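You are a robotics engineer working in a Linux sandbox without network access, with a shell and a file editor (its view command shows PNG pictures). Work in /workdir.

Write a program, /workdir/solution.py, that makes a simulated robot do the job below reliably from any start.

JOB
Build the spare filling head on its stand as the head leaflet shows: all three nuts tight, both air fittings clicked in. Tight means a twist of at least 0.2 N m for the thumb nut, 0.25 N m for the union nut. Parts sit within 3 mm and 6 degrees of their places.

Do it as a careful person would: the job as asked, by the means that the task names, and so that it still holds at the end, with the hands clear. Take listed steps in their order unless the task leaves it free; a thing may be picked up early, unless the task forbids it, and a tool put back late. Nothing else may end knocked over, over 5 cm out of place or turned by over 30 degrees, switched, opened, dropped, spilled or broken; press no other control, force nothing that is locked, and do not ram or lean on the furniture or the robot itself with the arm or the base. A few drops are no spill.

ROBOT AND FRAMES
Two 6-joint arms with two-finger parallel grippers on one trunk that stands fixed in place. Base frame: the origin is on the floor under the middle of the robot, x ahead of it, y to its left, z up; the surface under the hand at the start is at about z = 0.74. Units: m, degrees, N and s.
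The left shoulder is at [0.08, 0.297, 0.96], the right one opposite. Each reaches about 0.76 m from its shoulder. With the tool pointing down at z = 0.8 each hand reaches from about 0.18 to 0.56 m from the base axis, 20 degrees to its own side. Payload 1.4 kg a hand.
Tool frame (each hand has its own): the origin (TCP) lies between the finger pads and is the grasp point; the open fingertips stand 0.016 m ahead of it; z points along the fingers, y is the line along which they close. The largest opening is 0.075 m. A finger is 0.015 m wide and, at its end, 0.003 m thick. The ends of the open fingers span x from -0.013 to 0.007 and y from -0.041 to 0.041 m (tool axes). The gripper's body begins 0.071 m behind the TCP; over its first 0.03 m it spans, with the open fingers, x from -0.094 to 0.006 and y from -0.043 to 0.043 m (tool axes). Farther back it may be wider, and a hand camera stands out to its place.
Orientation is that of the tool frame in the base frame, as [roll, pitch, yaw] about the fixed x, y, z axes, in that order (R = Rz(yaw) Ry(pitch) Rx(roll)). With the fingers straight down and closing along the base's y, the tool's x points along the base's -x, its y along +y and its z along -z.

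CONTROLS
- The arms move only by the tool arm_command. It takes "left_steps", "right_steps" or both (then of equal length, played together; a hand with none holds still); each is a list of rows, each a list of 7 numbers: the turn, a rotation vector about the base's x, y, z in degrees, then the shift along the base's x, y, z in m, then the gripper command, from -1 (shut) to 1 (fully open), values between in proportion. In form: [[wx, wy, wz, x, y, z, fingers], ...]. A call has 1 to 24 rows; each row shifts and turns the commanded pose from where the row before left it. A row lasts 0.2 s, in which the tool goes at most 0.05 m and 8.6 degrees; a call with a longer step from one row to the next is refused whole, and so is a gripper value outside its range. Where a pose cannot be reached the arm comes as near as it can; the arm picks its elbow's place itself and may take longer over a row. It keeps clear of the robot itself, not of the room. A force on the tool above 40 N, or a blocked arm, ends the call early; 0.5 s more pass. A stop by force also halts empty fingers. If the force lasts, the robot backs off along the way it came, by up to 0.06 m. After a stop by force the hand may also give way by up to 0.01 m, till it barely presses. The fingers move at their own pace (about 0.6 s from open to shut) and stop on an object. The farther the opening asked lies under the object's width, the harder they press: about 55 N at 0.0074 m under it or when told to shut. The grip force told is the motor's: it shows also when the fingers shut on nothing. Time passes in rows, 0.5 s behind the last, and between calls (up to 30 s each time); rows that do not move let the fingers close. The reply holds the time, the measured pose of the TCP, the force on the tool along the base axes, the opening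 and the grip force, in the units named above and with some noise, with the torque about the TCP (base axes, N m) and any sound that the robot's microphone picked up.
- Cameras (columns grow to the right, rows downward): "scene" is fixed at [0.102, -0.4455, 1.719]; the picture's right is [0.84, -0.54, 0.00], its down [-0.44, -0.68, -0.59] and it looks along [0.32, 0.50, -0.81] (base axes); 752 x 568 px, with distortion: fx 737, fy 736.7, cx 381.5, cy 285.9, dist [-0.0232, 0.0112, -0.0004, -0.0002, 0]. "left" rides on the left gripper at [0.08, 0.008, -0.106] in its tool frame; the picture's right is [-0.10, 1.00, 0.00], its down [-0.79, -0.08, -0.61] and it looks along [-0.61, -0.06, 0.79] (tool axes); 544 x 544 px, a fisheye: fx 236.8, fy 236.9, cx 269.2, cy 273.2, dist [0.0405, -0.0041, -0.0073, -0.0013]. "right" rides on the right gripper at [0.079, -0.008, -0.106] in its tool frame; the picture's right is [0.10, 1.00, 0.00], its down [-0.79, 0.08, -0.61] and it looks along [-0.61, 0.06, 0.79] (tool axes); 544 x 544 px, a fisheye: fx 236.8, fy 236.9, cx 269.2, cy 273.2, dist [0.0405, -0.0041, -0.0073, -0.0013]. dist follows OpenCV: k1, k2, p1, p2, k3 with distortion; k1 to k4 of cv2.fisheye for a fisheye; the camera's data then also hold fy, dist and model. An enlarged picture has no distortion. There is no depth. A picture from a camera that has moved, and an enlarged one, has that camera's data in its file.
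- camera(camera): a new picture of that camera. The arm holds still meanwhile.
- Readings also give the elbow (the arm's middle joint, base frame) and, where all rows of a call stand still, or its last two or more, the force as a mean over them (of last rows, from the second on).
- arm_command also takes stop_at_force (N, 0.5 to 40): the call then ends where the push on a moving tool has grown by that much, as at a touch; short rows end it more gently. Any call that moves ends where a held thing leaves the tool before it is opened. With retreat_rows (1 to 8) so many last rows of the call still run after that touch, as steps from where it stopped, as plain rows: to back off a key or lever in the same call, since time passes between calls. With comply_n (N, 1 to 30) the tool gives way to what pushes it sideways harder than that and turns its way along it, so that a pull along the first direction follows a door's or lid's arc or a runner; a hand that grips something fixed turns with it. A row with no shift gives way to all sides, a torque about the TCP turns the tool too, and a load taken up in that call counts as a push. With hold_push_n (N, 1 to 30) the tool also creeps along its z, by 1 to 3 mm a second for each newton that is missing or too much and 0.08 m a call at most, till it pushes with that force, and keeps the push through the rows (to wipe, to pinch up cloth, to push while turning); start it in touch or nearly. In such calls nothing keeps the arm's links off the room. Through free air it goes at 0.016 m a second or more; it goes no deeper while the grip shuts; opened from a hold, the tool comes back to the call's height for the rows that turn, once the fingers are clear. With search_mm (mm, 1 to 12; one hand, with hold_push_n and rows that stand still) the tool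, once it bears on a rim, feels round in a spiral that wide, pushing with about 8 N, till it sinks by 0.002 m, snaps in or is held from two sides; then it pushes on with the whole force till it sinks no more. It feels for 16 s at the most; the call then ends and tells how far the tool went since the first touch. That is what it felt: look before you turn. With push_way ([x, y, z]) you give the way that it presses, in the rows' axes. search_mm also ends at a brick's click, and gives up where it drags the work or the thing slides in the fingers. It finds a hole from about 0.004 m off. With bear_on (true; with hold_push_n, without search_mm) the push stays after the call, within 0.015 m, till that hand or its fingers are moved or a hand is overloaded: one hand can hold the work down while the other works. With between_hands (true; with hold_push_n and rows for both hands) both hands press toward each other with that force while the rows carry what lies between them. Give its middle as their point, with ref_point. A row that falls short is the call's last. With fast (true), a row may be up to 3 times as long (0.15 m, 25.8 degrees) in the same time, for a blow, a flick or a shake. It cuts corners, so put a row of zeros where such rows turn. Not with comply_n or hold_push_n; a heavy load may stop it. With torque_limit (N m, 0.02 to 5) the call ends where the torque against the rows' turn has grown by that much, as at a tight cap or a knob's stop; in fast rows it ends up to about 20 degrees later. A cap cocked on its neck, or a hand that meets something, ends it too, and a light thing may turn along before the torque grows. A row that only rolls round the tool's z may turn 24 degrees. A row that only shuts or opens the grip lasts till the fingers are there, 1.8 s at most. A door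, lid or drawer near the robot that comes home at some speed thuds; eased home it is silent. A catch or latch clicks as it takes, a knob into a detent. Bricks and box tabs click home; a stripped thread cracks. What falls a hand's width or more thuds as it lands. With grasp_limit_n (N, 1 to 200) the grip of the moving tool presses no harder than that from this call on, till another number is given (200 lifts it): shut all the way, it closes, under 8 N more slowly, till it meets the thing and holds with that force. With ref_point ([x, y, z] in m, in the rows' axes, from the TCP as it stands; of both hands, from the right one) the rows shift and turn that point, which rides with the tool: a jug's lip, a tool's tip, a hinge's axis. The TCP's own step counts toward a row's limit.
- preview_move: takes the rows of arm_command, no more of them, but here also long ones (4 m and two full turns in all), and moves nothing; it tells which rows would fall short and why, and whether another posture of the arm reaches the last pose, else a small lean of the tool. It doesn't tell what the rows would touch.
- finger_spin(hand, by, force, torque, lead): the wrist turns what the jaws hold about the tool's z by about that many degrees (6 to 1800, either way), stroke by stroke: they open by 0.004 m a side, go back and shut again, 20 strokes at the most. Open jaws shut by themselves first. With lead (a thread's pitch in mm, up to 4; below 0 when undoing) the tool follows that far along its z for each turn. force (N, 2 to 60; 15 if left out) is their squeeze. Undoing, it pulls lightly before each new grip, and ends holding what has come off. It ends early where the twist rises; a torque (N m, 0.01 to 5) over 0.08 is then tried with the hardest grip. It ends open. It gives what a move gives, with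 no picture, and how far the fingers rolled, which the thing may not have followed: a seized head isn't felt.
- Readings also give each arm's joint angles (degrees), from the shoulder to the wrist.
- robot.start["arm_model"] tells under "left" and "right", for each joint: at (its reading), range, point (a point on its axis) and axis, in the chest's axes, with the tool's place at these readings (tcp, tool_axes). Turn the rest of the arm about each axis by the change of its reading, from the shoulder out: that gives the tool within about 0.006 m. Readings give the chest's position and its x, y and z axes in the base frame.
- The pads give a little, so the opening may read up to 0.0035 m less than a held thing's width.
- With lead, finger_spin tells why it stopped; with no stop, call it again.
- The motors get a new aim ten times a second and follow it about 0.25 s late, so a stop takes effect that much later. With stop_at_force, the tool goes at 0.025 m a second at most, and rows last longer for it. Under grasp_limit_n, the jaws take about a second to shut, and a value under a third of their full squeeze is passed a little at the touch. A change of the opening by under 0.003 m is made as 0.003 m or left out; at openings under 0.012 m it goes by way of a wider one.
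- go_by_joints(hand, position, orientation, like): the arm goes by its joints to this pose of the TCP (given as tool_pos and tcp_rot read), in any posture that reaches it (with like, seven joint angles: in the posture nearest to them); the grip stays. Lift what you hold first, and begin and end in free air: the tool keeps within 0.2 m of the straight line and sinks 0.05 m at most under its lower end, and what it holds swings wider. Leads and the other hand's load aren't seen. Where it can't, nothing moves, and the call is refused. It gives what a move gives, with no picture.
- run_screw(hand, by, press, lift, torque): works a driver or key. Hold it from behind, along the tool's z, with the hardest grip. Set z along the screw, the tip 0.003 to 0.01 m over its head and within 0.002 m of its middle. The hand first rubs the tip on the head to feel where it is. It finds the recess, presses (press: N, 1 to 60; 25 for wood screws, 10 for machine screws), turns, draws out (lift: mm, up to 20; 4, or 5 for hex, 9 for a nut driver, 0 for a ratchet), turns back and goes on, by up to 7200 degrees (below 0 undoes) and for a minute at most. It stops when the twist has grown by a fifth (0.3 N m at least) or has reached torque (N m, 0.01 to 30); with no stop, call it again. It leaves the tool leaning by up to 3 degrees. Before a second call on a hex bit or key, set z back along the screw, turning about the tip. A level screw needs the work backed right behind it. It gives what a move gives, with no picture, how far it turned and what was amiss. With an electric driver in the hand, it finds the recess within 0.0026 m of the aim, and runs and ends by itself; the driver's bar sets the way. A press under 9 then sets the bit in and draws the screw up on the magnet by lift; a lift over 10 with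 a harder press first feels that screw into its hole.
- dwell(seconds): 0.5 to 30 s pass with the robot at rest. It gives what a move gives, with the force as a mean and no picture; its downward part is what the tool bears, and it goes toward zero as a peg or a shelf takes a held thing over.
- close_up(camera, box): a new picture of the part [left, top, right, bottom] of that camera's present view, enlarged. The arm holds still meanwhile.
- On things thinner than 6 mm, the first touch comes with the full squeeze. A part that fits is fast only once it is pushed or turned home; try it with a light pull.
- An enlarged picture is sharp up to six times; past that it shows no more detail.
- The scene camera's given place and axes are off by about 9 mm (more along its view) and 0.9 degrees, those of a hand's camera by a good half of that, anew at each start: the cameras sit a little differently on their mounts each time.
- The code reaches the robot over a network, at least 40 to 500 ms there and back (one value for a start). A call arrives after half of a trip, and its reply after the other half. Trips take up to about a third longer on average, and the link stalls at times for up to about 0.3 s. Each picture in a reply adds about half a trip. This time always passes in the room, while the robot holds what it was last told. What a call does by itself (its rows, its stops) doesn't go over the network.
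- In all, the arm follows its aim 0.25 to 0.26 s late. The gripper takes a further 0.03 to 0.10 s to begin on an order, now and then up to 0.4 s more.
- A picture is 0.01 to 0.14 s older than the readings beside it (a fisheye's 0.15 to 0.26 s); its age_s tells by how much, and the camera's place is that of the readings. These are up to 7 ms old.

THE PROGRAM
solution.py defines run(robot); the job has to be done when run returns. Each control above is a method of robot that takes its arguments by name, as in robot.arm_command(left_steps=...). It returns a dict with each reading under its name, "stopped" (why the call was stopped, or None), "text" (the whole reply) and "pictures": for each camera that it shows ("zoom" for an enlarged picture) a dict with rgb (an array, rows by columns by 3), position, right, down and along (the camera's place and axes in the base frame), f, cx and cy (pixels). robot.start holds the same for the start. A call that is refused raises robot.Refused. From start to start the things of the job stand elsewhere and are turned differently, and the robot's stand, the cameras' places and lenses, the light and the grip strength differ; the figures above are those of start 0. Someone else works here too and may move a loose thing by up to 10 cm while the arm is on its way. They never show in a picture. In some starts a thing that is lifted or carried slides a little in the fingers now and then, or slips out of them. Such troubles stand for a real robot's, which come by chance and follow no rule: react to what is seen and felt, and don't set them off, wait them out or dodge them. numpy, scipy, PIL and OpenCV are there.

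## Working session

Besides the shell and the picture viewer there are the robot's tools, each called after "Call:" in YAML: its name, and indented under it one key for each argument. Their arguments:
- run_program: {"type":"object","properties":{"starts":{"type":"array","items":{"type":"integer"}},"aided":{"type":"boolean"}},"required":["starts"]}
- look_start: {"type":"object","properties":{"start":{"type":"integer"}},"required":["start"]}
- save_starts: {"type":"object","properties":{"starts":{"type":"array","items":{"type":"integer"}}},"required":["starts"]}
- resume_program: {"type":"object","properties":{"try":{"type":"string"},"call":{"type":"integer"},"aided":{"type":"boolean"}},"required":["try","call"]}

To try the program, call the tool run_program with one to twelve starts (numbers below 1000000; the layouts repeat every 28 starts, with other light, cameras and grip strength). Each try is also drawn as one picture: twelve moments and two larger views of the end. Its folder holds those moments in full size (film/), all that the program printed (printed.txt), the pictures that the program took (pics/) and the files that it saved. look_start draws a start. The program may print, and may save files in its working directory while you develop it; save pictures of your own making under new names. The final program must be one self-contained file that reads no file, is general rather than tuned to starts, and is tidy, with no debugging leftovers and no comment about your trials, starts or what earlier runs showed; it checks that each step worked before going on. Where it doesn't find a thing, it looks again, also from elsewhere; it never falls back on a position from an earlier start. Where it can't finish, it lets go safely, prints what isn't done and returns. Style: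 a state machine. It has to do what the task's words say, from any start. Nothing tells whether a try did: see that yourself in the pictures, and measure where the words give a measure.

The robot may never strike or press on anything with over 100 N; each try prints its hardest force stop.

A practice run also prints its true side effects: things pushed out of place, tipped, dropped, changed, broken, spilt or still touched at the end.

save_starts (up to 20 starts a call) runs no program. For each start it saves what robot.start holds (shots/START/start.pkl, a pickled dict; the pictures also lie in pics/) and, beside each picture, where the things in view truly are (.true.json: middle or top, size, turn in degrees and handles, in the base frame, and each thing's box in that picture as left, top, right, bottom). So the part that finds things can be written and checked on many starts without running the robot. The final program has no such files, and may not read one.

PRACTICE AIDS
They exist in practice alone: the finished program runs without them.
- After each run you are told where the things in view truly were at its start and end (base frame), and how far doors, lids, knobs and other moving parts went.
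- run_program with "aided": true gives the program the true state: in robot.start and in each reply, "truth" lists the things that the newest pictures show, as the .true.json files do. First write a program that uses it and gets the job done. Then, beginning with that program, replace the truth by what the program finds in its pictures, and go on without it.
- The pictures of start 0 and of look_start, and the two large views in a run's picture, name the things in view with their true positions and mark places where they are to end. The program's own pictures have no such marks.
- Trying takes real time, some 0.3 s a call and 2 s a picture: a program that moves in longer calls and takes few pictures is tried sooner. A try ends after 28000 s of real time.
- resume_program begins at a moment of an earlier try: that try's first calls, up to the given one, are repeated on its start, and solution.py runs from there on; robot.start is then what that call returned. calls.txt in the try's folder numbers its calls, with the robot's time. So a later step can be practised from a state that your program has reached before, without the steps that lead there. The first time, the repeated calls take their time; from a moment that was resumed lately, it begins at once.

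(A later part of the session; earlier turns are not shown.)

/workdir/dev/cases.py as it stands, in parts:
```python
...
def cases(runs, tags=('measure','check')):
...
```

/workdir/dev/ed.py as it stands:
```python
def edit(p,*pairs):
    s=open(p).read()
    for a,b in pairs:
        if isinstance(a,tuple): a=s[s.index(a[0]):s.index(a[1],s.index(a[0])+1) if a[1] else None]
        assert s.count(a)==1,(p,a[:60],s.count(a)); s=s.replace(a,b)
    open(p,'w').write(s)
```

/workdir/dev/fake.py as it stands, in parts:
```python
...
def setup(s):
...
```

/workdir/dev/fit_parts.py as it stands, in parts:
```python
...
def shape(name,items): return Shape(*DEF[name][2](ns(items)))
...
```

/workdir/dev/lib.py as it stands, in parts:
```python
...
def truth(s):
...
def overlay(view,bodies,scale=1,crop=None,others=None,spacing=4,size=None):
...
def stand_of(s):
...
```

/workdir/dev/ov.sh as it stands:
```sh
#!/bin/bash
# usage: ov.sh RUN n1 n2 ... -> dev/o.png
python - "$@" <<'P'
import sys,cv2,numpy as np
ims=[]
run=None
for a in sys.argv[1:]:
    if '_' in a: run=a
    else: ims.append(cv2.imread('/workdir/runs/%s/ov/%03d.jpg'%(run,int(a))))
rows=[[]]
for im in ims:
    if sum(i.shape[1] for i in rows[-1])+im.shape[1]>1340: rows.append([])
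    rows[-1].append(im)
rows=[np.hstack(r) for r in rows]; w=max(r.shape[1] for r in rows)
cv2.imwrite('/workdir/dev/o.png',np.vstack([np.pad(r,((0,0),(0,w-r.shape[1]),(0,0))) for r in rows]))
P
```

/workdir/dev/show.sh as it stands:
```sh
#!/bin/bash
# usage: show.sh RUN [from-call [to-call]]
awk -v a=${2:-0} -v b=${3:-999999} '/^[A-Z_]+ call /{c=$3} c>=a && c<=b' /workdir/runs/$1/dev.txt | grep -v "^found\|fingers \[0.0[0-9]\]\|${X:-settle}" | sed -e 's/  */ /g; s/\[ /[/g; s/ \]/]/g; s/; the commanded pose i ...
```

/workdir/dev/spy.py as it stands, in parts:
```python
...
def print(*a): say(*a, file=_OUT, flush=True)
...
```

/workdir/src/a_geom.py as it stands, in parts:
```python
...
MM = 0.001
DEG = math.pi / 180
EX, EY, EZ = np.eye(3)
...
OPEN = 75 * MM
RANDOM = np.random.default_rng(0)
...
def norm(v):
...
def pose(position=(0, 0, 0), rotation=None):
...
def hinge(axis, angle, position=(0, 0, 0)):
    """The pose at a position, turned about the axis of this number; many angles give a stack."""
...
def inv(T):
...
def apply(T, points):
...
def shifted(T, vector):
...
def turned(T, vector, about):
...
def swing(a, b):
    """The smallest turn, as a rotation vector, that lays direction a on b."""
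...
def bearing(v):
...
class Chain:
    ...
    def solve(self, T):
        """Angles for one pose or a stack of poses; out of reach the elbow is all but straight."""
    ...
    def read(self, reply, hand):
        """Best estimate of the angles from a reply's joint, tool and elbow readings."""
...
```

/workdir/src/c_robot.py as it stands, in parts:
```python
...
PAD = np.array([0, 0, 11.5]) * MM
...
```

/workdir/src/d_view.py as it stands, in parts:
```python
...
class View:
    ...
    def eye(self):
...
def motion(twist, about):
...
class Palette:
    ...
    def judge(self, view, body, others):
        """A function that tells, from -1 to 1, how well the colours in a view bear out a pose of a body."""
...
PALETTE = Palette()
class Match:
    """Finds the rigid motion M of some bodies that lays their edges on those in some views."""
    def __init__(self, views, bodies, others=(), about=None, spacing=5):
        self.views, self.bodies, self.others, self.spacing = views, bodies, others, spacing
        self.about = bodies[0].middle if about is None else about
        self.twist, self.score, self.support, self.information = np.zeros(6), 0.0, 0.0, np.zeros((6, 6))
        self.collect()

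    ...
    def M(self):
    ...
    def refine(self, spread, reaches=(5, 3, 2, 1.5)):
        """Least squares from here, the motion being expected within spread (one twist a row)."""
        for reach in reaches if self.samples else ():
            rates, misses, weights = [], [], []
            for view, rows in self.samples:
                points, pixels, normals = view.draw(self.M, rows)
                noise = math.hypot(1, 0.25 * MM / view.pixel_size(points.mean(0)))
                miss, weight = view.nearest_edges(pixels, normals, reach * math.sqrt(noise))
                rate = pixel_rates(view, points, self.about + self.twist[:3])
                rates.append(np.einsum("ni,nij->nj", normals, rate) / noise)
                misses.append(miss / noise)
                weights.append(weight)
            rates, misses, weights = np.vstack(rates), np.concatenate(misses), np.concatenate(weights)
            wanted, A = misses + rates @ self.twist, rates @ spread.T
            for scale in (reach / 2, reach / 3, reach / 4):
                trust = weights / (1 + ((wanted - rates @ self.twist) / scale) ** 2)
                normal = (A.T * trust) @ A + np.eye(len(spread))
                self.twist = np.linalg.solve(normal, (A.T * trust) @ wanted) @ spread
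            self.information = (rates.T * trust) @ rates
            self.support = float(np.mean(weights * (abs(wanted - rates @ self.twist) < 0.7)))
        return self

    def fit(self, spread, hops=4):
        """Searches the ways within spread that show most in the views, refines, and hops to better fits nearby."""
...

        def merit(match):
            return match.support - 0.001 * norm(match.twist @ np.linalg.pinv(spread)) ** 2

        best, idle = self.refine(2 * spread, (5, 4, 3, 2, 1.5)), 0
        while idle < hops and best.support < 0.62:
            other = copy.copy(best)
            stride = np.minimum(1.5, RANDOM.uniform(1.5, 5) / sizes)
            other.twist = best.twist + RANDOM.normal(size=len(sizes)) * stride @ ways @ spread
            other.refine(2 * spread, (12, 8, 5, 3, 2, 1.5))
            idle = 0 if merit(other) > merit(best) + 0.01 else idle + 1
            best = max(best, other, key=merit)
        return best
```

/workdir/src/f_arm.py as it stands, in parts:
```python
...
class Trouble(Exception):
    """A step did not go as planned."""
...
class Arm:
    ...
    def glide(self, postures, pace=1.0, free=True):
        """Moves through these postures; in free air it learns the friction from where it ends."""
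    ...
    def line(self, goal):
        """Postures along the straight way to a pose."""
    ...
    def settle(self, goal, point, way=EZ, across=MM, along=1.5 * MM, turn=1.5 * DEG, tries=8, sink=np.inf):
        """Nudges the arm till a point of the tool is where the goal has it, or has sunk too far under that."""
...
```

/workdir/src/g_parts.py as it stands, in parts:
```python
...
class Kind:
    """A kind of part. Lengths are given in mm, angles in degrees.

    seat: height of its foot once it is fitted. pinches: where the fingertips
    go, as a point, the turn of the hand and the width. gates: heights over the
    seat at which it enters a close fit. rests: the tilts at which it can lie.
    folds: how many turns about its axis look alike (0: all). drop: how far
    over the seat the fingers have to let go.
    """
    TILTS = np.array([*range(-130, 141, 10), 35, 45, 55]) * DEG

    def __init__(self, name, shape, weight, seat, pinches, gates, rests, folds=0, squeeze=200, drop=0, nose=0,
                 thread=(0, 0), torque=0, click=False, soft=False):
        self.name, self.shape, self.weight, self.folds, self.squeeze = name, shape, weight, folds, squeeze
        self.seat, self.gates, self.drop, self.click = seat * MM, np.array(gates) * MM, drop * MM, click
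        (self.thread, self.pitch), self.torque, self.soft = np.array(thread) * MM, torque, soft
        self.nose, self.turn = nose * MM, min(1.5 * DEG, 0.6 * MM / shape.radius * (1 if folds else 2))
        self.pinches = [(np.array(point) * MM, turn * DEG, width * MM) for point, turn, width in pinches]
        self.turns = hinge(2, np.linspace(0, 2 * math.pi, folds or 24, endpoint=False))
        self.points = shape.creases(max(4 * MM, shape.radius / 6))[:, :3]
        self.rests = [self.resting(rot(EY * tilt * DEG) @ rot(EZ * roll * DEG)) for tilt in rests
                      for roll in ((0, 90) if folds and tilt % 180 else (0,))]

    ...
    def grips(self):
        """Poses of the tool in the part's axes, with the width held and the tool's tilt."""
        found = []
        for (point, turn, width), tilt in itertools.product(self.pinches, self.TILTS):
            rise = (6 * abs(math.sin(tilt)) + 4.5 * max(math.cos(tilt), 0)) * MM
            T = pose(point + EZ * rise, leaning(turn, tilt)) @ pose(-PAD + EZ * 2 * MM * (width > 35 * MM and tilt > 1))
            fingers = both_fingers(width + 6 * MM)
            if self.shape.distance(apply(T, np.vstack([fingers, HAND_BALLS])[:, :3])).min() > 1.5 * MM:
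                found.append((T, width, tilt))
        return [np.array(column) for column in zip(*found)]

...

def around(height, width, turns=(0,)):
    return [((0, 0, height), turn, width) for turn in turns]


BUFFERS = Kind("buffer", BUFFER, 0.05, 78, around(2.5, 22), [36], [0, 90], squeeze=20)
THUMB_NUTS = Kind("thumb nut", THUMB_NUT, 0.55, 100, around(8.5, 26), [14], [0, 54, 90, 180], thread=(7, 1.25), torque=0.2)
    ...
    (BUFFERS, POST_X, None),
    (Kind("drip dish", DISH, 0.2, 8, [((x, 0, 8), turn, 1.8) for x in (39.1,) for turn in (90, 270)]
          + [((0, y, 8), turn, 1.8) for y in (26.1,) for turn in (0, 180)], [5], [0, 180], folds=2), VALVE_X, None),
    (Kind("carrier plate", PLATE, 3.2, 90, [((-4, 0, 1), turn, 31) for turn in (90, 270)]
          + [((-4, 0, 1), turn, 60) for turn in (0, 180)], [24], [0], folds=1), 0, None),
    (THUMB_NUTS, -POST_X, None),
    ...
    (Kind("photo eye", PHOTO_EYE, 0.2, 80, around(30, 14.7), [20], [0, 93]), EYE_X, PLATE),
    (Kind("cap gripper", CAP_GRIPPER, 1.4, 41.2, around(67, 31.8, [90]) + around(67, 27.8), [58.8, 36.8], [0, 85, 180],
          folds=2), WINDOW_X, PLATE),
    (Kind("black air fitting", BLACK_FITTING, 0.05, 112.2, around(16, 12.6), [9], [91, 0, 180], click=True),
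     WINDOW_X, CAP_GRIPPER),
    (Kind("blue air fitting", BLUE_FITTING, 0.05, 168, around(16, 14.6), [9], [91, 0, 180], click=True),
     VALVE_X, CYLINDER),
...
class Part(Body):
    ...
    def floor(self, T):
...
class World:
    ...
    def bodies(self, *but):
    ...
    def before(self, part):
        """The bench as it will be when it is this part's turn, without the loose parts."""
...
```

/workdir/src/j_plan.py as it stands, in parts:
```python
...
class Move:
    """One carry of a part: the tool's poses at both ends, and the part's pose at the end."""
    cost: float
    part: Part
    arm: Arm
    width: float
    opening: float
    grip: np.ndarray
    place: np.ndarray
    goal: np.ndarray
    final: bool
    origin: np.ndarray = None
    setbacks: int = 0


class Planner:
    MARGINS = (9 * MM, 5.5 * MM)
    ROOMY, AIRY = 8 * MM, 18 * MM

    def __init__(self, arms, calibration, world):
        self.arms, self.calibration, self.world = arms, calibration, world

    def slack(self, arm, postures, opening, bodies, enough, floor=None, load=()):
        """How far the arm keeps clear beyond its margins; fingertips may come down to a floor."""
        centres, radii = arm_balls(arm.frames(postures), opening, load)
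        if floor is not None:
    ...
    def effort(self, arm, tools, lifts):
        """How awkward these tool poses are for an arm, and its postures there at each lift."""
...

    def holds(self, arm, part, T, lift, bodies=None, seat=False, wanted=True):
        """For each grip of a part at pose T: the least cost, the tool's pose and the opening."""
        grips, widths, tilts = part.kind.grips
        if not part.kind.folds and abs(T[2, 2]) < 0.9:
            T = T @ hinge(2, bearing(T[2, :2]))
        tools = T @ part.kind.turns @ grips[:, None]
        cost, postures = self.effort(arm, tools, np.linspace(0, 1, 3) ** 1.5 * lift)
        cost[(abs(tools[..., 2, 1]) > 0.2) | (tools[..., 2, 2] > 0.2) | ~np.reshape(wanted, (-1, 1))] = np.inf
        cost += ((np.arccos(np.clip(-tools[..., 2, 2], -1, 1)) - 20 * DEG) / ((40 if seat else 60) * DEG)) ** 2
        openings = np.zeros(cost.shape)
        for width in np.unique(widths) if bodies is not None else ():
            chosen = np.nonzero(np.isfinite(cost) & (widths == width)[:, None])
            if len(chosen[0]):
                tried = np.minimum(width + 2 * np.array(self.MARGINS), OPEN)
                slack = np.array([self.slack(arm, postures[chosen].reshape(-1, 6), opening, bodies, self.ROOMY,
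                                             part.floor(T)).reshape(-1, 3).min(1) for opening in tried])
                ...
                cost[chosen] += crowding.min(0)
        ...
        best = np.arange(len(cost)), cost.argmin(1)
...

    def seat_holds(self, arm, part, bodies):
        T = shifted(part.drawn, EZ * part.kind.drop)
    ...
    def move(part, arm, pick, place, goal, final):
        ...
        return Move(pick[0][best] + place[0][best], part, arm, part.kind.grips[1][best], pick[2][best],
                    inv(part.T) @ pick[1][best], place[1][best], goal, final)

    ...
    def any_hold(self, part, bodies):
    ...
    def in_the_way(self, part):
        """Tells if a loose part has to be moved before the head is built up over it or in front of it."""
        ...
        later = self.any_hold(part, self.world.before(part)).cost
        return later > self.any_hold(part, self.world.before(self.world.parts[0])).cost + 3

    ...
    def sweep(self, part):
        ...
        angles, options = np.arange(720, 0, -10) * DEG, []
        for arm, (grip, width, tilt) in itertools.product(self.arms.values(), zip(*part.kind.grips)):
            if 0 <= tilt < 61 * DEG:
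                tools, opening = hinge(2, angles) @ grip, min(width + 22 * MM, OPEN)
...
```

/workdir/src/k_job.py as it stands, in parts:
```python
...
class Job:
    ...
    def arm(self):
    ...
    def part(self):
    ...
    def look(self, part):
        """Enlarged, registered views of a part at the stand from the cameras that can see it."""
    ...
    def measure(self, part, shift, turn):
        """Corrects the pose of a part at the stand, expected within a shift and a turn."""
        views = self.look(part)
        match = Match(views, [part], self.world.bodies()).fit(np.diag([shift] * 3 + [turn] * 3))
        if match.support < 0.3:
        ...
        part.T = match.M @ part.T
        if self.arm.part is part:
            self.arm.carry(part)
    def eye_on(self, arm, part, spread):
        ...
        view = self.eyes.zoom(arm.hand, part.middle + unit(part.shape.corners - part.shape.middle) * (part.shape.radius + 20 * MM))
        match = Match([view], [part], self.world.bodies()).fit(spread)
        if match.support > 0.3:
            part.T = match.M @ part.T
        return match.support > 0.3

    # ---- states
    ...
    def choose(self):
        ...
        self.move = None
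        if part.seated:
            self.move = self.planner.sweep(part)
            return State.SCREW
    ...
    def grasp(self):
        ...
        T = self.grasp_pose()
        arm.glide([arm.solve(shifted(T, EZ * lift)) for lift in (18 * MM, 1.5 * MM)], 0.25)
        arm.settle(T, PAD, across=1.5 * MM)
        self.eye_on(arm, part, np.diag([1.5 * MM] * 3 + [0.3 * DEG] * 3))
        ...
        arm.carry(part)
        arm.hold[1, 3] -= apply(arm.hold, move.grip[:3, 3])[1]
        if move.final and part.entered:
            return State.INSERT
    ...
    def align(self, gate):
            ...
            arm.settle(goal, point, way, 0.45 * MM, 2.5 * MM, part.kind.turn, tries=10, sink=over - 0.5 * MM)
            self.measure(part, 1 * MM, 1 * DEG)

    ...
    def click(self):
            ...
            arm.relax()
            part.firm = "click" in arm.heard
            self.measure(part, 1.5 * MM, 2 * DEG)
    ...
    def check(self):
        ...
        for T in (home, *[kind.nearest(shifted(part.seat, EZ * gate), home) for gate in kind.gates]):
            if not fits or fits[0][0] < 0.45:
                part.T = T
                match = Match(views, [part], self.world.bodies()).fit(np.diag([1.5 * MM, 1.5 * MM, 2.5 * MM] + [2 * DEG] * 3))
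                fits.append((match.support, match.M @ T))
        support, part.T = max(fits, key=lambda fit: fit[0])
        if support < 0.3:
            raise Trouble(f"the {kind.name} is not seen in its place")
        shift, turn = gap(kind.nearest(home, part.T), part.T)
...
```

```bash
cd /workdir; python - <<'E'
exec(open('/workdir/dev/ed.py').read())
edit('src/d_view.py',
(('''        def merit(match):
            return match.support - 0.001''',None),'''        def merit(match):
            return match.credit - 0.001 * norm(match.twist @ np.linalg.pinv(spread)) ** 2

        best, idle = self.refine(2 * spread, (5, 4, 3, 2, 1.5)), 0
        while idle < hops and best.support < 0.62:
            other = copy.copy(best)
            stride = np.minimum(1.5, RANDOM.uniform(1.5, 5) / sizes)
            other.twist = best.twist * (idle % 3 != 1) + RANDOM.normal(size=len(sizes)) * stride @ ways @ spread
            other.refine(2 * spread, (12, 8, 5, 3, 2, 1.5))
            idle = 0 if merit(other) > merit(best) + 0.01 else idle + 1
            best = max(best, other, key=merit)
        return best


class Sighting(Match):
    """A match of one part, which its colours have to bear out too."""

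    def __init__(self, views, part, others):
        super().__init__(views, [part], others)
        self.first, self.judges = part.T, [PALETTE.judge(view, part, others) for view, _ in self.samples]

    @property
    def T(self):
        return self.M @ self.first

    @property
    def sure(self):
        return self.credit > 0.39

    def refine(self, spread, reaches):
        super().refine(spread, reaches)
        self.credit += 0.4 * np.mean([judge(self.T) for judge in self.judges])
        return self
'''),
("self.twist, self.score, self.support, self.information = np.zeros(6), 0.0, 0.0, np.zeros((6, 6))","self.twist, self.information = np.zeros(6), np.zeros((6, 6))\n        self.score = self.support = self.credit = 0.0"),
("            self.support = float(","            self.support = self.credit = float("))
E
cat > dev/t.py <<'E'
exec(open('/workdir/dev/cases.py').read())
from collections import defaultdict
R=defaultdict(list); mode=sys.argv[1]
runs=['021_start0','022_start0']+['023_start%d'%s for s in (3,5,6,11,16,18)]
t0=time.time(); n=0; rng=np.random.default_rng(1)
for r,k,tag,views,w,p,(e,tilt) in cases(runs,('measure',)):
    if norm(e)>15*MM: continue
    T=shifted(p.T,e) if norm(e)>2.5*MM else p.T
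    for rep in range(2):
        p.T=motion(rng.normal(size=6)*([2*MM]*3+[1.5*DEG]*3)+np.eye(6)[2]*-6*MM*(rng.random()<.2),apply(T,p.shape.middle))@T
        sp=np.diag([3.2*MM]*3+[2*DEG]*3); n+=1
        m=Match(views,[p],w.bodies()).fit(sp) if mode=='0' else Sighting(views,p,w.bodies()).fit(sp,int(mode))
        R[p.kind.name].append((norm(apply(m.M@p.T,p.shape.middle)-apply(T,p.shape.middle))/MM,m.credit))
        if R[p.kind.name][-1][0]>2: print(mode,r,k,p.kind.name,np.array(R[p.kind.name][-1]),len(views))
for k,v in sorted(R.items()): v=np.array(v); print(mode,k,len(v),'bad',(v[:,0]>1).sum(),(v[:,0]>2).sum(),np.percentile(v[:,1],[0,10,50]))
print((time.time()-t0)/n)
E
cat dev/par.sh; (python dev/t.py 0 > /tmp/a0 & python dev/t.py 6 > /tmp/a6; wait); grep bad /tmp/a0; tail -1 /tmp/a0; cat /tmp/a6
```

```text
#!/bin/bash
# usage: par.sh script args...  (splits args over two processes)
export OMP_NUM_THREADS=1 OPENBLAS_NUM_THREADS=1
s=$1; shift; a=(); b=(); i=0; for x in "$@"; do if ((i++%2)); then b+=($x); else a+=($x); fi; done
python $s ${a[@]} > /tmp/pa.txt 2>&1 & python $s ${b[@]} > /tmp/pb.txt 2>&1; wait; cat /tmp/pa.txt /tmp/pb.txt
0 air cylinder 12 bad 0 0 [0.46 0.47 0.53]
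0 black air fitting 44 bad 4 2 [0.16 0.38 0.54]
0 buffer 116 bad 32 10 [0.43 0.49 0.55]
0 cap gripper 68 bad 8 1 [0.37 0.4  0.44]
0 carrier plate 40 bad 0 0 [0.58 0.62 0.66]
0 drip dish 8 bad 1 0 [0.43 0.45 0.47]
0 nozzle liner 6 bad 1 1 [0.48 0.49 0.67]
0 thumb nut 36 bad 0 0 [0.58 0.68 0.72]
0 union nut 18 bad 0 0 [0.49 0.52 0.57]
0 valve body 14 bad 0 0 [0.5  0.51 0.52]
0 valve gasket 6 bad 0 0 [0.58 0.58 0.6 ]
0 valve spring 6 bad 5 5 [0.4  0.41 0.44]
0 valve stem 8 bad 0 0 [0.51 0.51 0.68]
0.4248322729040815
6 021_start0 66 nozzle liner [2.38 0.65] 2
6 022_start0 14 valve spring [2.23 0.51] 3
6 022_start0 14 valve spring [2.44 0.54] 3
6 022_start0 15 valve spring [2.05 0.63] 3
6 022_start0 15 valve spring [2.6  0.57] 3
6 022_start0 16 valve spring [11.46  0.56] 3
6 023_start3 34 black air fitting [2.99 0.76] 2
6 023_start5 3 buffer [2.2  0.86] 3
6 023_start6 37 cap gripper [2.57 0.56] 2
6 023_start6 37 cap gripper [2.57 0.59] 2
6 023_start16 11 buffer [8.94 0.47] 3
6 023_start16 11 buffer [6.35 0.69] 3
6 023_start16 14 buffer [2.05 0.71] 3
6 023_start16 51 black air fitting [5.18 0.29] 2
6 023_start18 4 buffer [2.01 0.69] 3
6 023_start18 4 buffer [2.02 0.72] 3
6 023_start18 10 buffer [9.32 0.58] 2
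6 air cylinder 12 bad 0 0 [0.53 0.56 0.63]
6 black air fitting 44 bad 4 2 [0.29 0.45 0.63]
6 buffer 116 bad 28 7 [0.47 0.72 0.79]
6 cap gripper 68 bad 9 2 [0.45 0.48 0.54]
6 carrier plate 40 bad 0 0 [0.76 0.78 0.82]
6 drip dish 8 bad 1 0 [0.78 0.78 0.83]
6 nozzle liner 6 bad 1 1 [0.65 0.67 0.78]
6 thumb nut 36 bad 0 0 [0.78 0.9  1.  ]
6 union nut 18 bad 1 0 [0.66 0.68 0.71]
6 valve body 14 bad 0 0 [0.6  0.62 0.63]
6 valve gasket 6 bad 0 0 [0.76 0.77 0.8 ]
6 valve spring 6 bad 5 5 [0.51 0.53 0.55]
6 valve stem 8 bad 0 0 [0.6  0.61 0.81]
0.5243878358321664
```

```bash
cd /workdir; dev/ov.sh 023_start16 11 14 023_start18 10; dev/show.sh 023_start16 212 282 | grep -v " reg \| found" | cut -c1-170
```

```text
CHOOSE call 212 t 290.7
REACH call 212 t 290.7 buffer left final cost 1.8 tilt 45
 eye_on #9 True sup 0.74/165 [1.2 -3.9 -3.5] [0.0 -0.1 0.] err [-1.7 3.6 3.5] tilt 0 foot 0
GRASP call 216 t 308.5
 eye_on #10 True sup 0.52/169 [1.0 3.4 3.1] [-0.0 0.1 0.] err [-2.7 0.2 0.4] tilt 0 foot 0
 fingers [0. 20.] 19.6 15.9
CARRY call 230 t 329.5
INSERT call 231 t 333.1
 measure #11 l 0.37 1.6|r 0.68 1.8|s 0.60 0.3 sup 0.49/194 moved [2.6 -0.8 2.3] off [-0.7 0.6 38.5] [0.4 0.1 -0.] err [-5.2 2.4 -2.6] tilt 0 foot 114
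 measure #12 l 0.66 3.0|r 0.63 1.9|s 0.61 0.6 sup 0.52/201 moved [-5.2 2.4 -1.7] off [-4.6 2.8 38.8] [-0.5 -0.8 -0.] err [0.7 -0.9 -0.9] tilt 1 foot 116
 measure #13 l 0.63 2.0|r 0.63 1.5|s 0.61 0.6 sup 0.56/268 moved [1.0 0.4 -0.2] off [1.5 1.1 39.9] [0.4 -0.9 0.] err [0.5 -1.1 0.1] tilt 1 foot 117
 measure #14 l 0.64 1.7|r 0.63 1.6|s 0.62 0.6 sup 0.52/252 moved [1.3 -1.1 -0.1] off [1.9 -0.8 40.3] [-0.3 -1.5 0.] err [0.2 -1.2 -0.3] tilt 1 foot 118
 measure #15 l 0.64 1.7|r 0.62 1.4|s 0.63 0.6 sup 0.48/203 moved [-1.2 0.6 0.1] off [-0.7 1.2 40.9] [0.3 0.6 -0.] err [0.6 -1.2 0.] tilt 2 foot 118
 measure #16 l 0.63 1.4|r 0.62 1.4|s 0.64 0.7 sup 0.51/244 moved [0.2 -0.2 -0.1] off [0.6 0.4 40.8] [0.0 -0.5 0.] err [0.4 -0.4 -0.8] tilt 1 foot 118
 press [1] [0.] F [-3.8, 3.2, 3.1] off [0.3 -1.1 32.6] [-0.5 -0.0 0.] err [-0.3 0.1 1.3] tilt 1 foot 112
 press [2] [0.] F [0.1, -0.2, 6.1] off [-0.4 0.0 -1.9] [0.0 0.3 -0.] err [0.4 -0. 2.] tilt 2 foot 77
RELEASE call 276 t 375.3
CHECK call 279 t 379.6
 checked #17 buffer sup 0.68/329 off [-0.6 0.2 -0.2] [-0.6 0. 0.] err [0.7 -0.3 0.3] tilt 0 foot 78
CHOOSE call 282 t 379.6
REACH call 282 t 379.6 nozzle liner left stage [-90. -202. 0.] cost 1.0 tilt 30
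 eye_on #18 True sup 0.70/237 [1.9 -0.7 -0.3] [0.1 -0.2 -0.0] err [-1.6 1.1 -0.1] tilt 0 foot 8
```

View /workdir/dev/o.png

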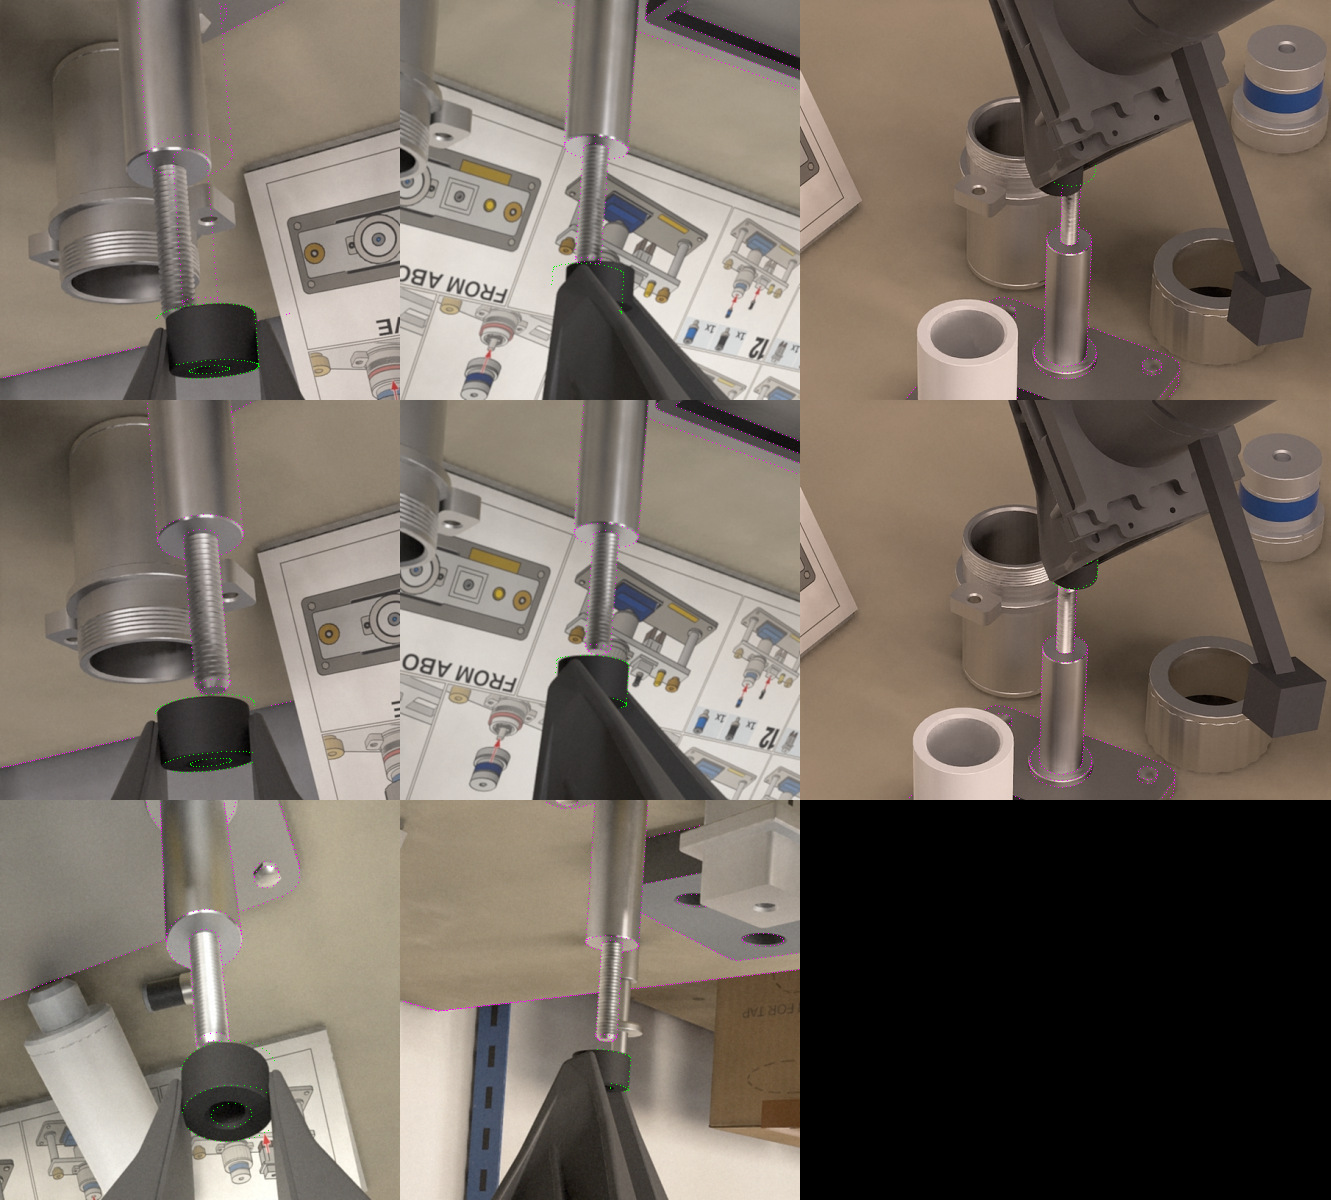

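```bash
cd /workdir; sed -n '/^def hinge/,/^def between/p;/^def swing/,/^def bearing/p' src/a_geom.py; cat dev/sim_plan.py; ls runs | tr '\n' ' '
```

```text
def hinge(axis, angle, position=(0, 0, 0)):
    """The pose at a position, turned about the axis of this number; many angles give a stack."""
    T = np.tile(pose(position), (*np.shape(angle), 1, 1))
    i, j = (axis + 1) % 3, (axis + 2) % 3
    T[..., i, i] = T[..., j, j] = np.cos(angle)
    T[..., j, i], T[..., i, j] = np.sin(angle), -np.sin(angle)
    return T


def inv(T):
    return pose(-T[:3, :3].T @ T[:3, 3], T[:3, :3].T)


def apply(T, points):
    return np.asarray(points) @ T[:3, :3].T + T[:3, 3]


def apply_each(poses, points):
    return points @ poses[:, :3, :3].transpose(0, 2, 1) + poses[:, None, :3, 3]


def shifted(T, vector):
    return pose(vector) @ T


def turned(T, vector, about):
    R = rot(vector)
    return pose(about + R @ (T[:3, 3] - about), R @ T[:3, :3])


def between(A, B, share):
def swing(a, b):
    """The smallest turn, as a rotation vector, that lays direction a on b."""
    axis = np.cross(a, b)
    if norm(axis) < 1e-9:
        axis = np.cross(a, EX if abs(a[0]) < 0.9 else EY) * 1e-9
    return unit(axis) * math.atan2(norm(axis), np.dot(a, b))


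def heading(angle):
    return np.array([math.cos(angle), math.sin(angle), 0.0])


def leaning(turn, tilt):
    """The tool's axes with the fingers leaning from straight down toward a heading."""
    return rot(EZ * turn) @ rot(EY * (math.pi - tilt))


def bearing(v):
from fake import *
for s in map(int,sys.argv[1:]):
    robot,cal,arms,world=setup(s); P=Planner(arms,cal,world); t0=time.time(); out=[]
    def do(m):
        a=m.arm; p=m.part; a.opening=a.grip=m.opening; T=p.T@m.grip
        q=a.solve(shifted(T,EZ*HOVER)); r1=P.route(a,q); a.q=a.solve(T); a.carry(p); a.q=q; a.opening=a.grip=m.width
        q=a.solve(shifted(m.place,EZ*(P.entry(p)-p.kind.drop if m.final else HOVER))); r2=P.route(a,q); a.q=q; a.carry(None); p.T=m.goal; p.seated=m.final; p.handled+=1
        r3=P.route(a,PARK); a.q=PARK
        out.append('%s%s:%s%.0f/%.0f(%.1f)%s'%('' if m.final else '~',p.kind.name.split()[-1],a.hand[0],np.degrees(np.arccos(-T[2,2].clip(-1,1))),np.degrees(np.arccos(-m.place[2,2].clip(-1,1))),m.cost,''.join('!%d'%i for i,r in enumerate((r1,r2,r3)) if r is None)))
    for p in world.parts[3:]:
        if p.T is not None and P.in_the_way(p):
            m=P.stage(p)
            do(m) if m else out.append('CANTSTAGE '+p.kind.name)
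    for p in world.parts:
        if p.T is None: continue
        for k in range(4):
            m=P.plan(p)
            if m is None: break
            do(m)
            if m.final: break
        if not p.seated: out.append('FAIL '+p.kind.name); p.T=p.drawn; p.seated=True
    print(s,' '.join(out),'%.0fs'%(time.time()-t0))
002_start0 003_start0 004_start0 004_start1 006_start0 006_start1 006_start2 006_start3 007_start0 008_start0 008_start3 009_start0 010_start0 011_start1 011_start2 012_start0 012_start11 012_start12 012_start13 012_start15 012_start16 012_start18 012_start4 012_start5 012_start7 012_start8 012_start9 013_start0 014_start0 015_start0 016_start0 017_start0 018_start0 018_start10 018_start3 019_start1 019_start11 019_start12 019_start15 019_start16 019_start18 019_start2 019_start3 019_start4 019_start5 019_start7 019_start9 020_start0 020_start3 020_start4 020_start5 021_start0 022_start0 023_start11 023_start16 023_start18 023_start3 023_start5 023_start6 
```

```bash
cd /workdir; cat dev/fake.py; grep -h "MISSING" runs/023_start*/dev.txt | grep -o "fitting [0-9]* \[[^|]*" | sort | uniq -c | sort -rn | head -3; python - <<'E'
exec(open('dev/lib.py').read())
import re
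# all black fitting truths known
for s in range(20):
    W=inv(stand_of(s)); out=[]
    for t in truth(s):
        if 'fitting' in t['name']: out.append('%s %s yaw %d tilt %d'%(t['name'][:4],(apply(W,t['centre'])/MM).round(),t['yaw']+90,t['tilt']))
    print(s,out)
E
```

```text
from lib import *
def true_pose(kind,t,W):
    R=rot(EZ*t['yaw']*DEG)@rot(EY*t['tilt']*DEG)
    return W@pose(np.array(t['centre'])-R@kind.shape.middle,R)
class FakeRobot:
    def __init__(s,n): s.start=start(n)
def setup(s):
    robot=FakeRobot(s); W=inv(stand_of(s)); cal=Calibration({h:Chain(robot.start,h) for h in HANDS},W)
    arms={h:Arm(robot,h,cal) for h in HANDS}; world=World(); Tr=truth(s)
    for a in arms.values(): a.q=PARK
    arms['left'].mate,arms['right'].mate=arms['right'],arms['left']
    B={0:(-73,147,-2.5),1:(-25,115,0),2:(-74,159,-2),3:(-4,164,-4),4:(-9,156,2),5:(-48,119,4),6:(-39,171,-11),7:(42,162,3),8:(16,166,-13),9:(-55,161,-8),10:(58,166,0),11:(62,165,14),12:(-25,145,-2),13:(51,144,-3),14:(-8,143,9),15:(-1,142,-2),16:(-35,173,-8),17:(-9,157,-9),18:(79,123,-3),19:(-26,144,8)}[s]
    world.leaflet.T=hinge(2,B[2]*DEG,(B[0]*MM,B[1]*MM,0))
    for p in world.parts:
        t=next((t for t in Tr if t['name']==p.kind.name),None)
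        if t: Tr.remove(t); p.T=true_pose(p.kind,t,W)
    return robot,cal,arms,world
      4 fitting 71 [3, -78, 8][0.96, -0.29, -0.02] 
      2 fitting 68 [358, -94, 16] 
      2 fitting 64 [-323, 105, 8][-0.81, -0.58, -0.02] 
0 ['blue [-100.  -84.    8.] yaw -76 tilt 91']
1 ['blue [-76.  -6.  16.] yaw 95 tilt 91']
2 ['blue [20. -7. 16.] yaw 90 tilt 91']
3 ['blue [ 44. -96.   8.] yaw 69 tilt 91']
4 ['blue [-164.   68.    8.] yaw -6 tilt 91']
5 ['blue [-323.  105.    8.] yaw 215 tilt 91']
6 ['blue [ -44. -110.    8.] yaw 266 tilt 91']
7 ['blue [-235.  -44.   15.] yaw 34 tilt 0']
8 ['blue [-254.  132.    8.] yaw 170 tilt 91']
9 ['blue [-107.  -99.    8.] yaw -13 tilt 91']
10 ['blac [-33. -78.   7.] yaw 45 tilt 91']
11 ['blue [-63.  -9.  16.] yaw -20 tilt 91']
12 ['blue [ 27. -11.  16.] yaw 101 tilt 91']
13 ['blue [22. -3. 16.] yaw -86 tilt 91']
14 ['blue [-65. -91.   8.] yaw 244 tilt 91']
15 ['blue [-375.  -27.    8.] yaw 165 tilt 91']
16 ['blue [ 36. -95.   8.] yaw -41 tilt 91']
17 ['blue [16. 11. 16.] yaw 41 tilt 91']
18 ['blue [  3. -78.   8.] yaw 77 tilt 91']
19 ['blue [  4. -65.   8.] yaw 18 tilt 91']
```

```bash
cd /workdir; python - <<'E'
exec(open('/workdir/dev/ed.py').read())
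edit('src/d_view.py',
("while idle < hops and best.support < 0.62:","while idle < hops * (1 if best.support > 0.48 else 3) and best.support < 0.62:"))
edit('src/k_job.py',
(('''        views = self.look(part)
        match = Match(views, [part], self.world.bodies()).fit(np.diag([shift]''','        if self.arm.part is part:'),
'''        seen = Sighting(self.look(part), part, self.world.bodies()).fit(np.diag([shift] * 3 + [turn] * 3), 5)
        if not seen.sure:
            raise Trouble(f"the {part.kind.name} is not seen where it should be")
        part.T = seen.T
'''),
('''        match = Match([view], [part], self.world.bodies()).fit(spread)
        if match.support > 0.3:
            part.T = match.M @ part.T
        return match.support > 0.3
''','''        seen = Sighting([view], part, self.world.bodies()).fit(spread)
        if seen.sure:
            part.T = seen.T
        return seen.sure
'''),
('''            if not fits or fits[0][0] < 0.45:
                part.T = T
                match = Match(views, [part], self.world.bodies()).fit(np.diag([1.5 * MM, 1.5 * MM, 2.5 * MM] + [2 * DEG] * 3))
                fits.append((match.support, match.M @ T))
        support, part.T = max(fits, key=lambda fit: fit[0])
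        if support < 0.3:
''','''            if not fits or fits[0].credit < 0.6:
                part.T = T
                fits.append(Sighting(views, part, self.world.bodies()).fit(np.diag([1.5 * MM, 1.5 * MM, 2.5 * MM] + [2 * DEG] * 3)))
        seen = max(fits, key=lambda fit: fit.credit + 0.04 * (fit is fits[0]))
        part.T = seen.T
        if not seen.sure:
'''),
("self.measure(part, 1 * MM, 1 * DEG)","self.measure(part, 1.3 * MM, 1 * DEG)"),
('''part.firm = "click" in arm.heard''','''part.firm = "snap" in arm.heard or "click" in arm.heard'''),
('''        arm.glide([arm.solve(shifted(T, EZ * lift)) for lift in (18 * MM, 1.5 * MM)], 0.25)
''','''        for lift in (24 * MM, 12 * MM) if move.tight else ():
            arm.settle(shifted(T, EZ * lift), PAD, along=3 * MM)
        arm.glide(arm.line(shifted(T, EZ * 1.5 * MM)), 0.25)
'''),
('''        arm.hold[1, 3] -= apply(arm.hold, move.grip[:3, 3])[1]
''','''        pinched = apply(move.grip, PAD)
        arm.hold = turned(arm.hold, swing(arm.hold[:3, 2], arm.hold[:3, 2] * [1, 0, 1]), apply(arm.hold, pinched))
        arm.hold[1, 3] -= apply(arm.hold, pinched)[1]
'''),
("        if part.seated:\n            self.move = self.planner.sweep","        if part.seated:\n            self.move = self.planner.sweep"))
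edit('src/j_plan.py',
("    final: bool\n","    final: bool\n    tight: bool = False\n"),
("    MARGINS = (9 * MM, 5.5 * MM)\n","    MARGINS = np.array([9, 5.5, 3]) * MM\n    SKEWS = np.array([0, -22, 22, -44, 44]) * DEG\n"),
(('    def holds(self','    def seat_holds'),'''    def tools(self, part, T, skews):
        """For each grip of a part at pose T: the tool's poses, and how far each is askew to a lying part."""
        grips = part.kind.grips[0][:, None]
        if part.kind.folds or abs(T[2, 2]) > 0.9:
            return T @ part.kind.turns @ grips, np.zeros(len(part.kind.turns))
        tools = T @ hinge(2, bearing(T[2, :2]) + np.array([0, math.pi])) @ grips
        tools, skews = np.repeat(tools @ pose(PAD), len(skews), 1), np.tile(skews, 2)
        tools[..., :3, :3] = hinge(2, skews)[:, :3, :3] @ tools[..., :3, :3]
        return tools @ pose(-PAD), abs(skews)

    def holds(self, arm, part, T, lift, bodies=None, seat=False, wanted=True):
        """For each grip of a part at pose T: the least cost, the tool's pose, the opening and if it is a tight place."""
        _, widths, costs = part.kind.grips
        tools, skews = self.tools(part, T, self.SKEWS if T is part.T else [0])
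        cost, postures = self.effort(arm, tools, np.linspace(0, 1, 3) ** 1.5 * lift)
        cost[(abs(tools[..., 2, 1]) > 0.2) | (tools[..., 2, 2] > 0.2) | ~np.reshape(wanted, (-1, 1))] = np.inf
        cost += ((np.arccos(np.clip(-tools[..., 2, 2], -1, 1)) - 20 * DEG) / ((40 if seat else 60) * DEG)) ** 2
        cost += costs[:, None] + skews / (11 * DEG)
        spans = (widths[:, None] + 16 * MM * np.sin(skews)) / np.cos(skews)
        openings, tight = np.zeros(cost.shape), np.zeros(cost.shape, bool)
        for span in np.unique(spans[np.isfinite(cost) & (spans < OPEN - 6 * MM)]) if bodies is not None else ():
            chosen, tried = np.nonzero(np.isfinite(cost) & (spans == span)), np.minimum(span + 2 * self.MARGINS, OPEN)
            slack = np.array([self.slack(arm, postures[chosen].reshape(-1, 6), opening, bodies, self.ROOMY,
                                         part.floor(T)).reshape(-1, 3).min(1) for opening in tried])
            crowding = 2 * (1 - slack / self.ROOMY) ** 2 + [[0], [0.3 * (not seat)], [2]] - np.minimum(slack, 0) / MM
            crowding[slack < -2 * MM * (T is part.T)] = np.inf
            cost[chosen] += crowding.min(0)
            openings[chosen], tight[chosen] = tried[crowding.argmin(0)], crowding.min(0) > 1.8
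        best = np.arange(len(cost)), cost.argmin(1)
        return cost[best], tools[best], openings[best], tight[best]

'''),
("place[1][best], goal, final)","place[1][best], goal, final, pick[3][best])"),
("for arm, (grip, width, tilt) in itertools.product(self.arms.values(), zip(*part.kind.grips)):\n            if 0 <= tilt < 61 * DEG:",
 "for arm, (grip, width, _) in itertools.product(self.arms.values(), zip(*part.kind.grips)):\n            if grip[0, 2] > -0.1 and grip[2, 2] < -0.49:"),
("        return later > self.any_hold(part, self.world.before(self.world.parts[0])).cost + 3","        return later > self.any_hold(part, self.world.before(self.world.parts[0])).cost + 1.5"))
edit('src/g_parts.py',
("go, as a point, the turn of the hand and the width.","go, as a point, the turn of the hand, the width and a cost."),
("[(np.array(point) * MM, turn * DEG, width * MM) for point, turn, width in pinches]","[(np.array(point) * MM, turn * DEG, width * MM, cost) for point, turn, width, cost in pinches]"),
("with the width held and the tool's tilt.","with the width held and a cost."),
("for (point, turn, width), tilt in","for (point, turn, width, cost), tilt in"),
("found.append((T, width, tilt))","found.append((T, width, cost))"),
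('''def around(height, width, turns=(0,)):
    return [((0, 0, height), turn, width) for turn in turns]''','''def around(height, width, turns=(0,), at=(0, 0), cost=0):
    return [((*at, height), turn, width, cost) for turn in turns]


def stem_pinches(width):
    return around(16, width) + around(10, width + 1.4, cost=2) + around(23.5, width, cost=2)'''),
("squeeze=20)","squeeze=11)"),
('''[((x, 0, 8), turn, 1.8) for x in (39.1,) for turn in (90, 270)]
          + [((0, y, 8), turn, 1.8) for y in (26.1,) for turn in (0, 180)], [5]''','''around(8, 1.8, (90, 270), (39.1, 0)) + around(8, 1.8, (0, 180), (0, 26.1)),
          [5]'''),
('''[((-4, 0, 1), turn, 31) for turn in (90, 270)]
          + [((-4, 0, 1), turn, 60) for turn in (0, 180)], [24]''','''around(1, 31, (90, 270), (-4, 0)) + around(1, 60, (0, 180), (-4, 0)),
          [24]'''),
("112.2, around(16, 12.6)","112.8, stem_pinches(12.6)"),("168, around(16, 14.6)","168.3, stem_pinches(14.6)"),("1.4, 41.2,","1.4, 41.7,"),("[58.8, 36.8]","[58.3, 36.3]"))
E
sed -i 's/stem_pinches/fitting_pinches/g' src/g_parts.py
cat > dev/t.py <<'E'
from fake import *
cases={5:(15,-177,-44,181),6:(15,-177,-154,244),11:(15,-178,-39,265),18:(0,-177,-12,252),1:None,7:None}
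for s in map(int,sys.argv[1:]):
    robot,cal,arms,world=setup(s); P=Planner(arms,cal,world); c=cases[s]; t0=time.time()
    p=world.parts[c[0] if c else 16]
    if c: p.T=hinge(2,c[3]*DEG,(c[1]*MM,c[2]*MM,0))@[r for r in p.kind.rests if abs(r[2,2])<.2][0]
    m=P.any_hold(p,world.bodies(p)); T=p.T@m.grip
    print(s,p.kind.name,'%.1f'%m.cost,m.arm.hand,m.opening,m.tight,'y',T[:3,1],'z',T[:3,2],'pad',apply(m.grip,PAD)/MM,'axis',p.T[:3,2],P.in_the_way(p),'later %.1f'%P.any_hold(p,world.before(p)).cost,'%.1f'%(time.time()-t0))
E
dev/par.sh dev/t.py 5 6 11 18 1 7
```

```text
5 black air fitting 7.4 left 0.032 False y [ 0.02 -1.   -0.  ] z [-0.33 -0.01 -0.95] pad [ 0.    0.   15.64] axis [-1.   -0.02 -0.02] True later 14.5 1.2
11 black air fitting 13.4 left 0.0186 True y [-1.    0.09  0.  ] z [-0.01 -0.16 -0.99] pad [-0.   -0.   21.91] axis [-0.09 -1.   -0.02] True later inf 0.8
1 blue air fitting 6.2 right 0.04021102685645522 False y [-0.89 -0.45 -0.  ] z [-0.34  0.67 -0.66] pad [ 0.   -0.   19.86] axis [-0.09  1.   -0.02] True later inf 0.6
6 black air fitting 14.5 left 0.02 True y [-0.9   0.44  0.  ] z [-0.07 -0.14 -0.99] pad [ 0.   -0.   15.91] axis [-0.44 -0.9  -0.02] True later 16.2 1.4
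18 buffer inf left 0.0 False y [-0.95  0.31  0.  ] z [-0.2  -0.61 -0.77] pad [ 0.  -0.   7.1] axis [-0.31 -0.95  0.  ] False later inf 0.3
7 blue air fitting 9.9 left 0.025599999999999998 True y [-0.83 -0.56  0.  ] z [-0.1   0.14 -0.98] pad [-0.   -0.   28.97] axis [0. 0. 1.] False later 9.9 3.1
```

```bash
cd /workdir; cat > dev/t.py <<'E'
exec(open('/workdir/dev/cases.py').read())
ims=[]
for r,k,tag,views,w,p,(e,tilt) in cases(['022_start0'],('measure','eye')):
    if k in (13,14):
        p.T=shifted(p.T,e*(tag!='eye'))
        for v in views[:2]: ims.append(overlay(v,[p],crop=p,size=440,others=[],spacing=8))
cv2.imwrite('dev/o.png',np.hstack(ims)[...,::-1])
E
python dev/t.py; sed -n '/^class Lathe/,/^class Slab/p;/^class Wire/,/^def corner/p' src/b_shapes.py
```

```text
class Lathe:
    """A turned solid. Rows are (radius, height[, paint from here on]) in mm, up the outside."""

    def __init__(self, rows, at=(0, 0)):
        self.at = np.array([*at, 0]) * MM
        self.profile = np.array([row[:2] for row in rows], float) * MM
        self.paints = list(itertools.accumulate(rows, lambda paint, row: (row + (paint,))[2], initial=0))[1:]
        radius = self.profile[:, 0].max()
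        self.low = self.at + [-radius, -radius, self.profile[:, 1].min()]
        self.high = self.at + [radius, radius, self.profile[:, 1].max()]

    def faces(self):
        return zip(self.profile, np.roll(self.profile, -1, 0), self.paints)

    def creases(self, step):
        return [circle_samples(self.at + EZ * z, r, step) for r, z in self.profile if r > 0]

    def outlines(self, eye, step):
        eye = eye - self.at
        found = []
        for (r0, z0), (r1, z1), _ in self.faces():
            if z1 - z0 > step / 2:
                cosine = (r0 + (r1 - r0) / (z1 - z0) * (eye[2] - z0)) / (norm(eye[:2]) + 1e-9)
                for side in (-1, 1) if abs(cosine) < 1 else ():
                    way = heading(bearing(eye) + side * math.acos(cosine))
                    found.append(line_samples(self.at + way * r0 + EZ * z0, self.at + way * r1 + EZ * z1, step))
        return found

    def hits(self, eye, rays):
        ox, oy, oz = eye - self.at
        dx, dy, dz = rays.T
        flat, toward, off = dx * dx + dy * dy, ox * dx + oy * dy, ox * ox + oy * oy
        for (r0, z0), (r1, z1), paint in self.faces():
            if z0 == z1:
                t = (z0 - oz) / dz
                square = off + t * (2 * toward + t * flat)
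                yield t, (square - r0 * r0) * (square - r1 * r1) <= 0, paint
            elif r0 + r1 > 0:
                slope = (r1 - r0) / (z1 - z0)
                r = r0 + slope * (oz - z0)
                a, b = flat - (slope * dz) ** 2 + 1e-12, toward - r * slope * dz
                square = b * b - a * (off - r * r)
                t = (-b - np.sign(z1 - z0) * np.sqrt(np.abs(square))) / a
                z = oz + t * dz
                yield t, (square > 0) & ((z - z0) * (z - z1) <= 0), paint

    def distance(self, points):
        p = points - self.at
        radius, z = np.hypot(p[:, 0], p[:, 1]), p[:, 2]
        nearest = np.full(len(p), np.inf)
        for (r0, z0), (r1, z1), _ in self.faces():
            if z1 > z0:
                aside = radius - np.interp(z, [z0, z1], [r0, r1])
                nearest = np.minimum(nearest, corner_distance(aside, np.maximum(z0 - z, z - z1)))
        return nearest


class Slab:
class Wire:
    """Lines through points, in mm. They offer edges but neither hide nor obstruct."""

    def __init__(self, *lines):
        self.lines = [np.array(line, float) * MM for line in lines]
        self.low, self.high = np.vstack(self.lines).min(0), np.vstack(self.lines).max(0)

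    def creases(self, step):
        return [line_samples(a, b, step) for line in self.lines for a, b in itertools.pairwise(line)]

    def outlines(self, eye, step):
        return []

    def hits(self, eye, rays):
        return []

    def distance(self, points):
        return np.full(len(points), np.inf)


def corner_distance(a, b):
```

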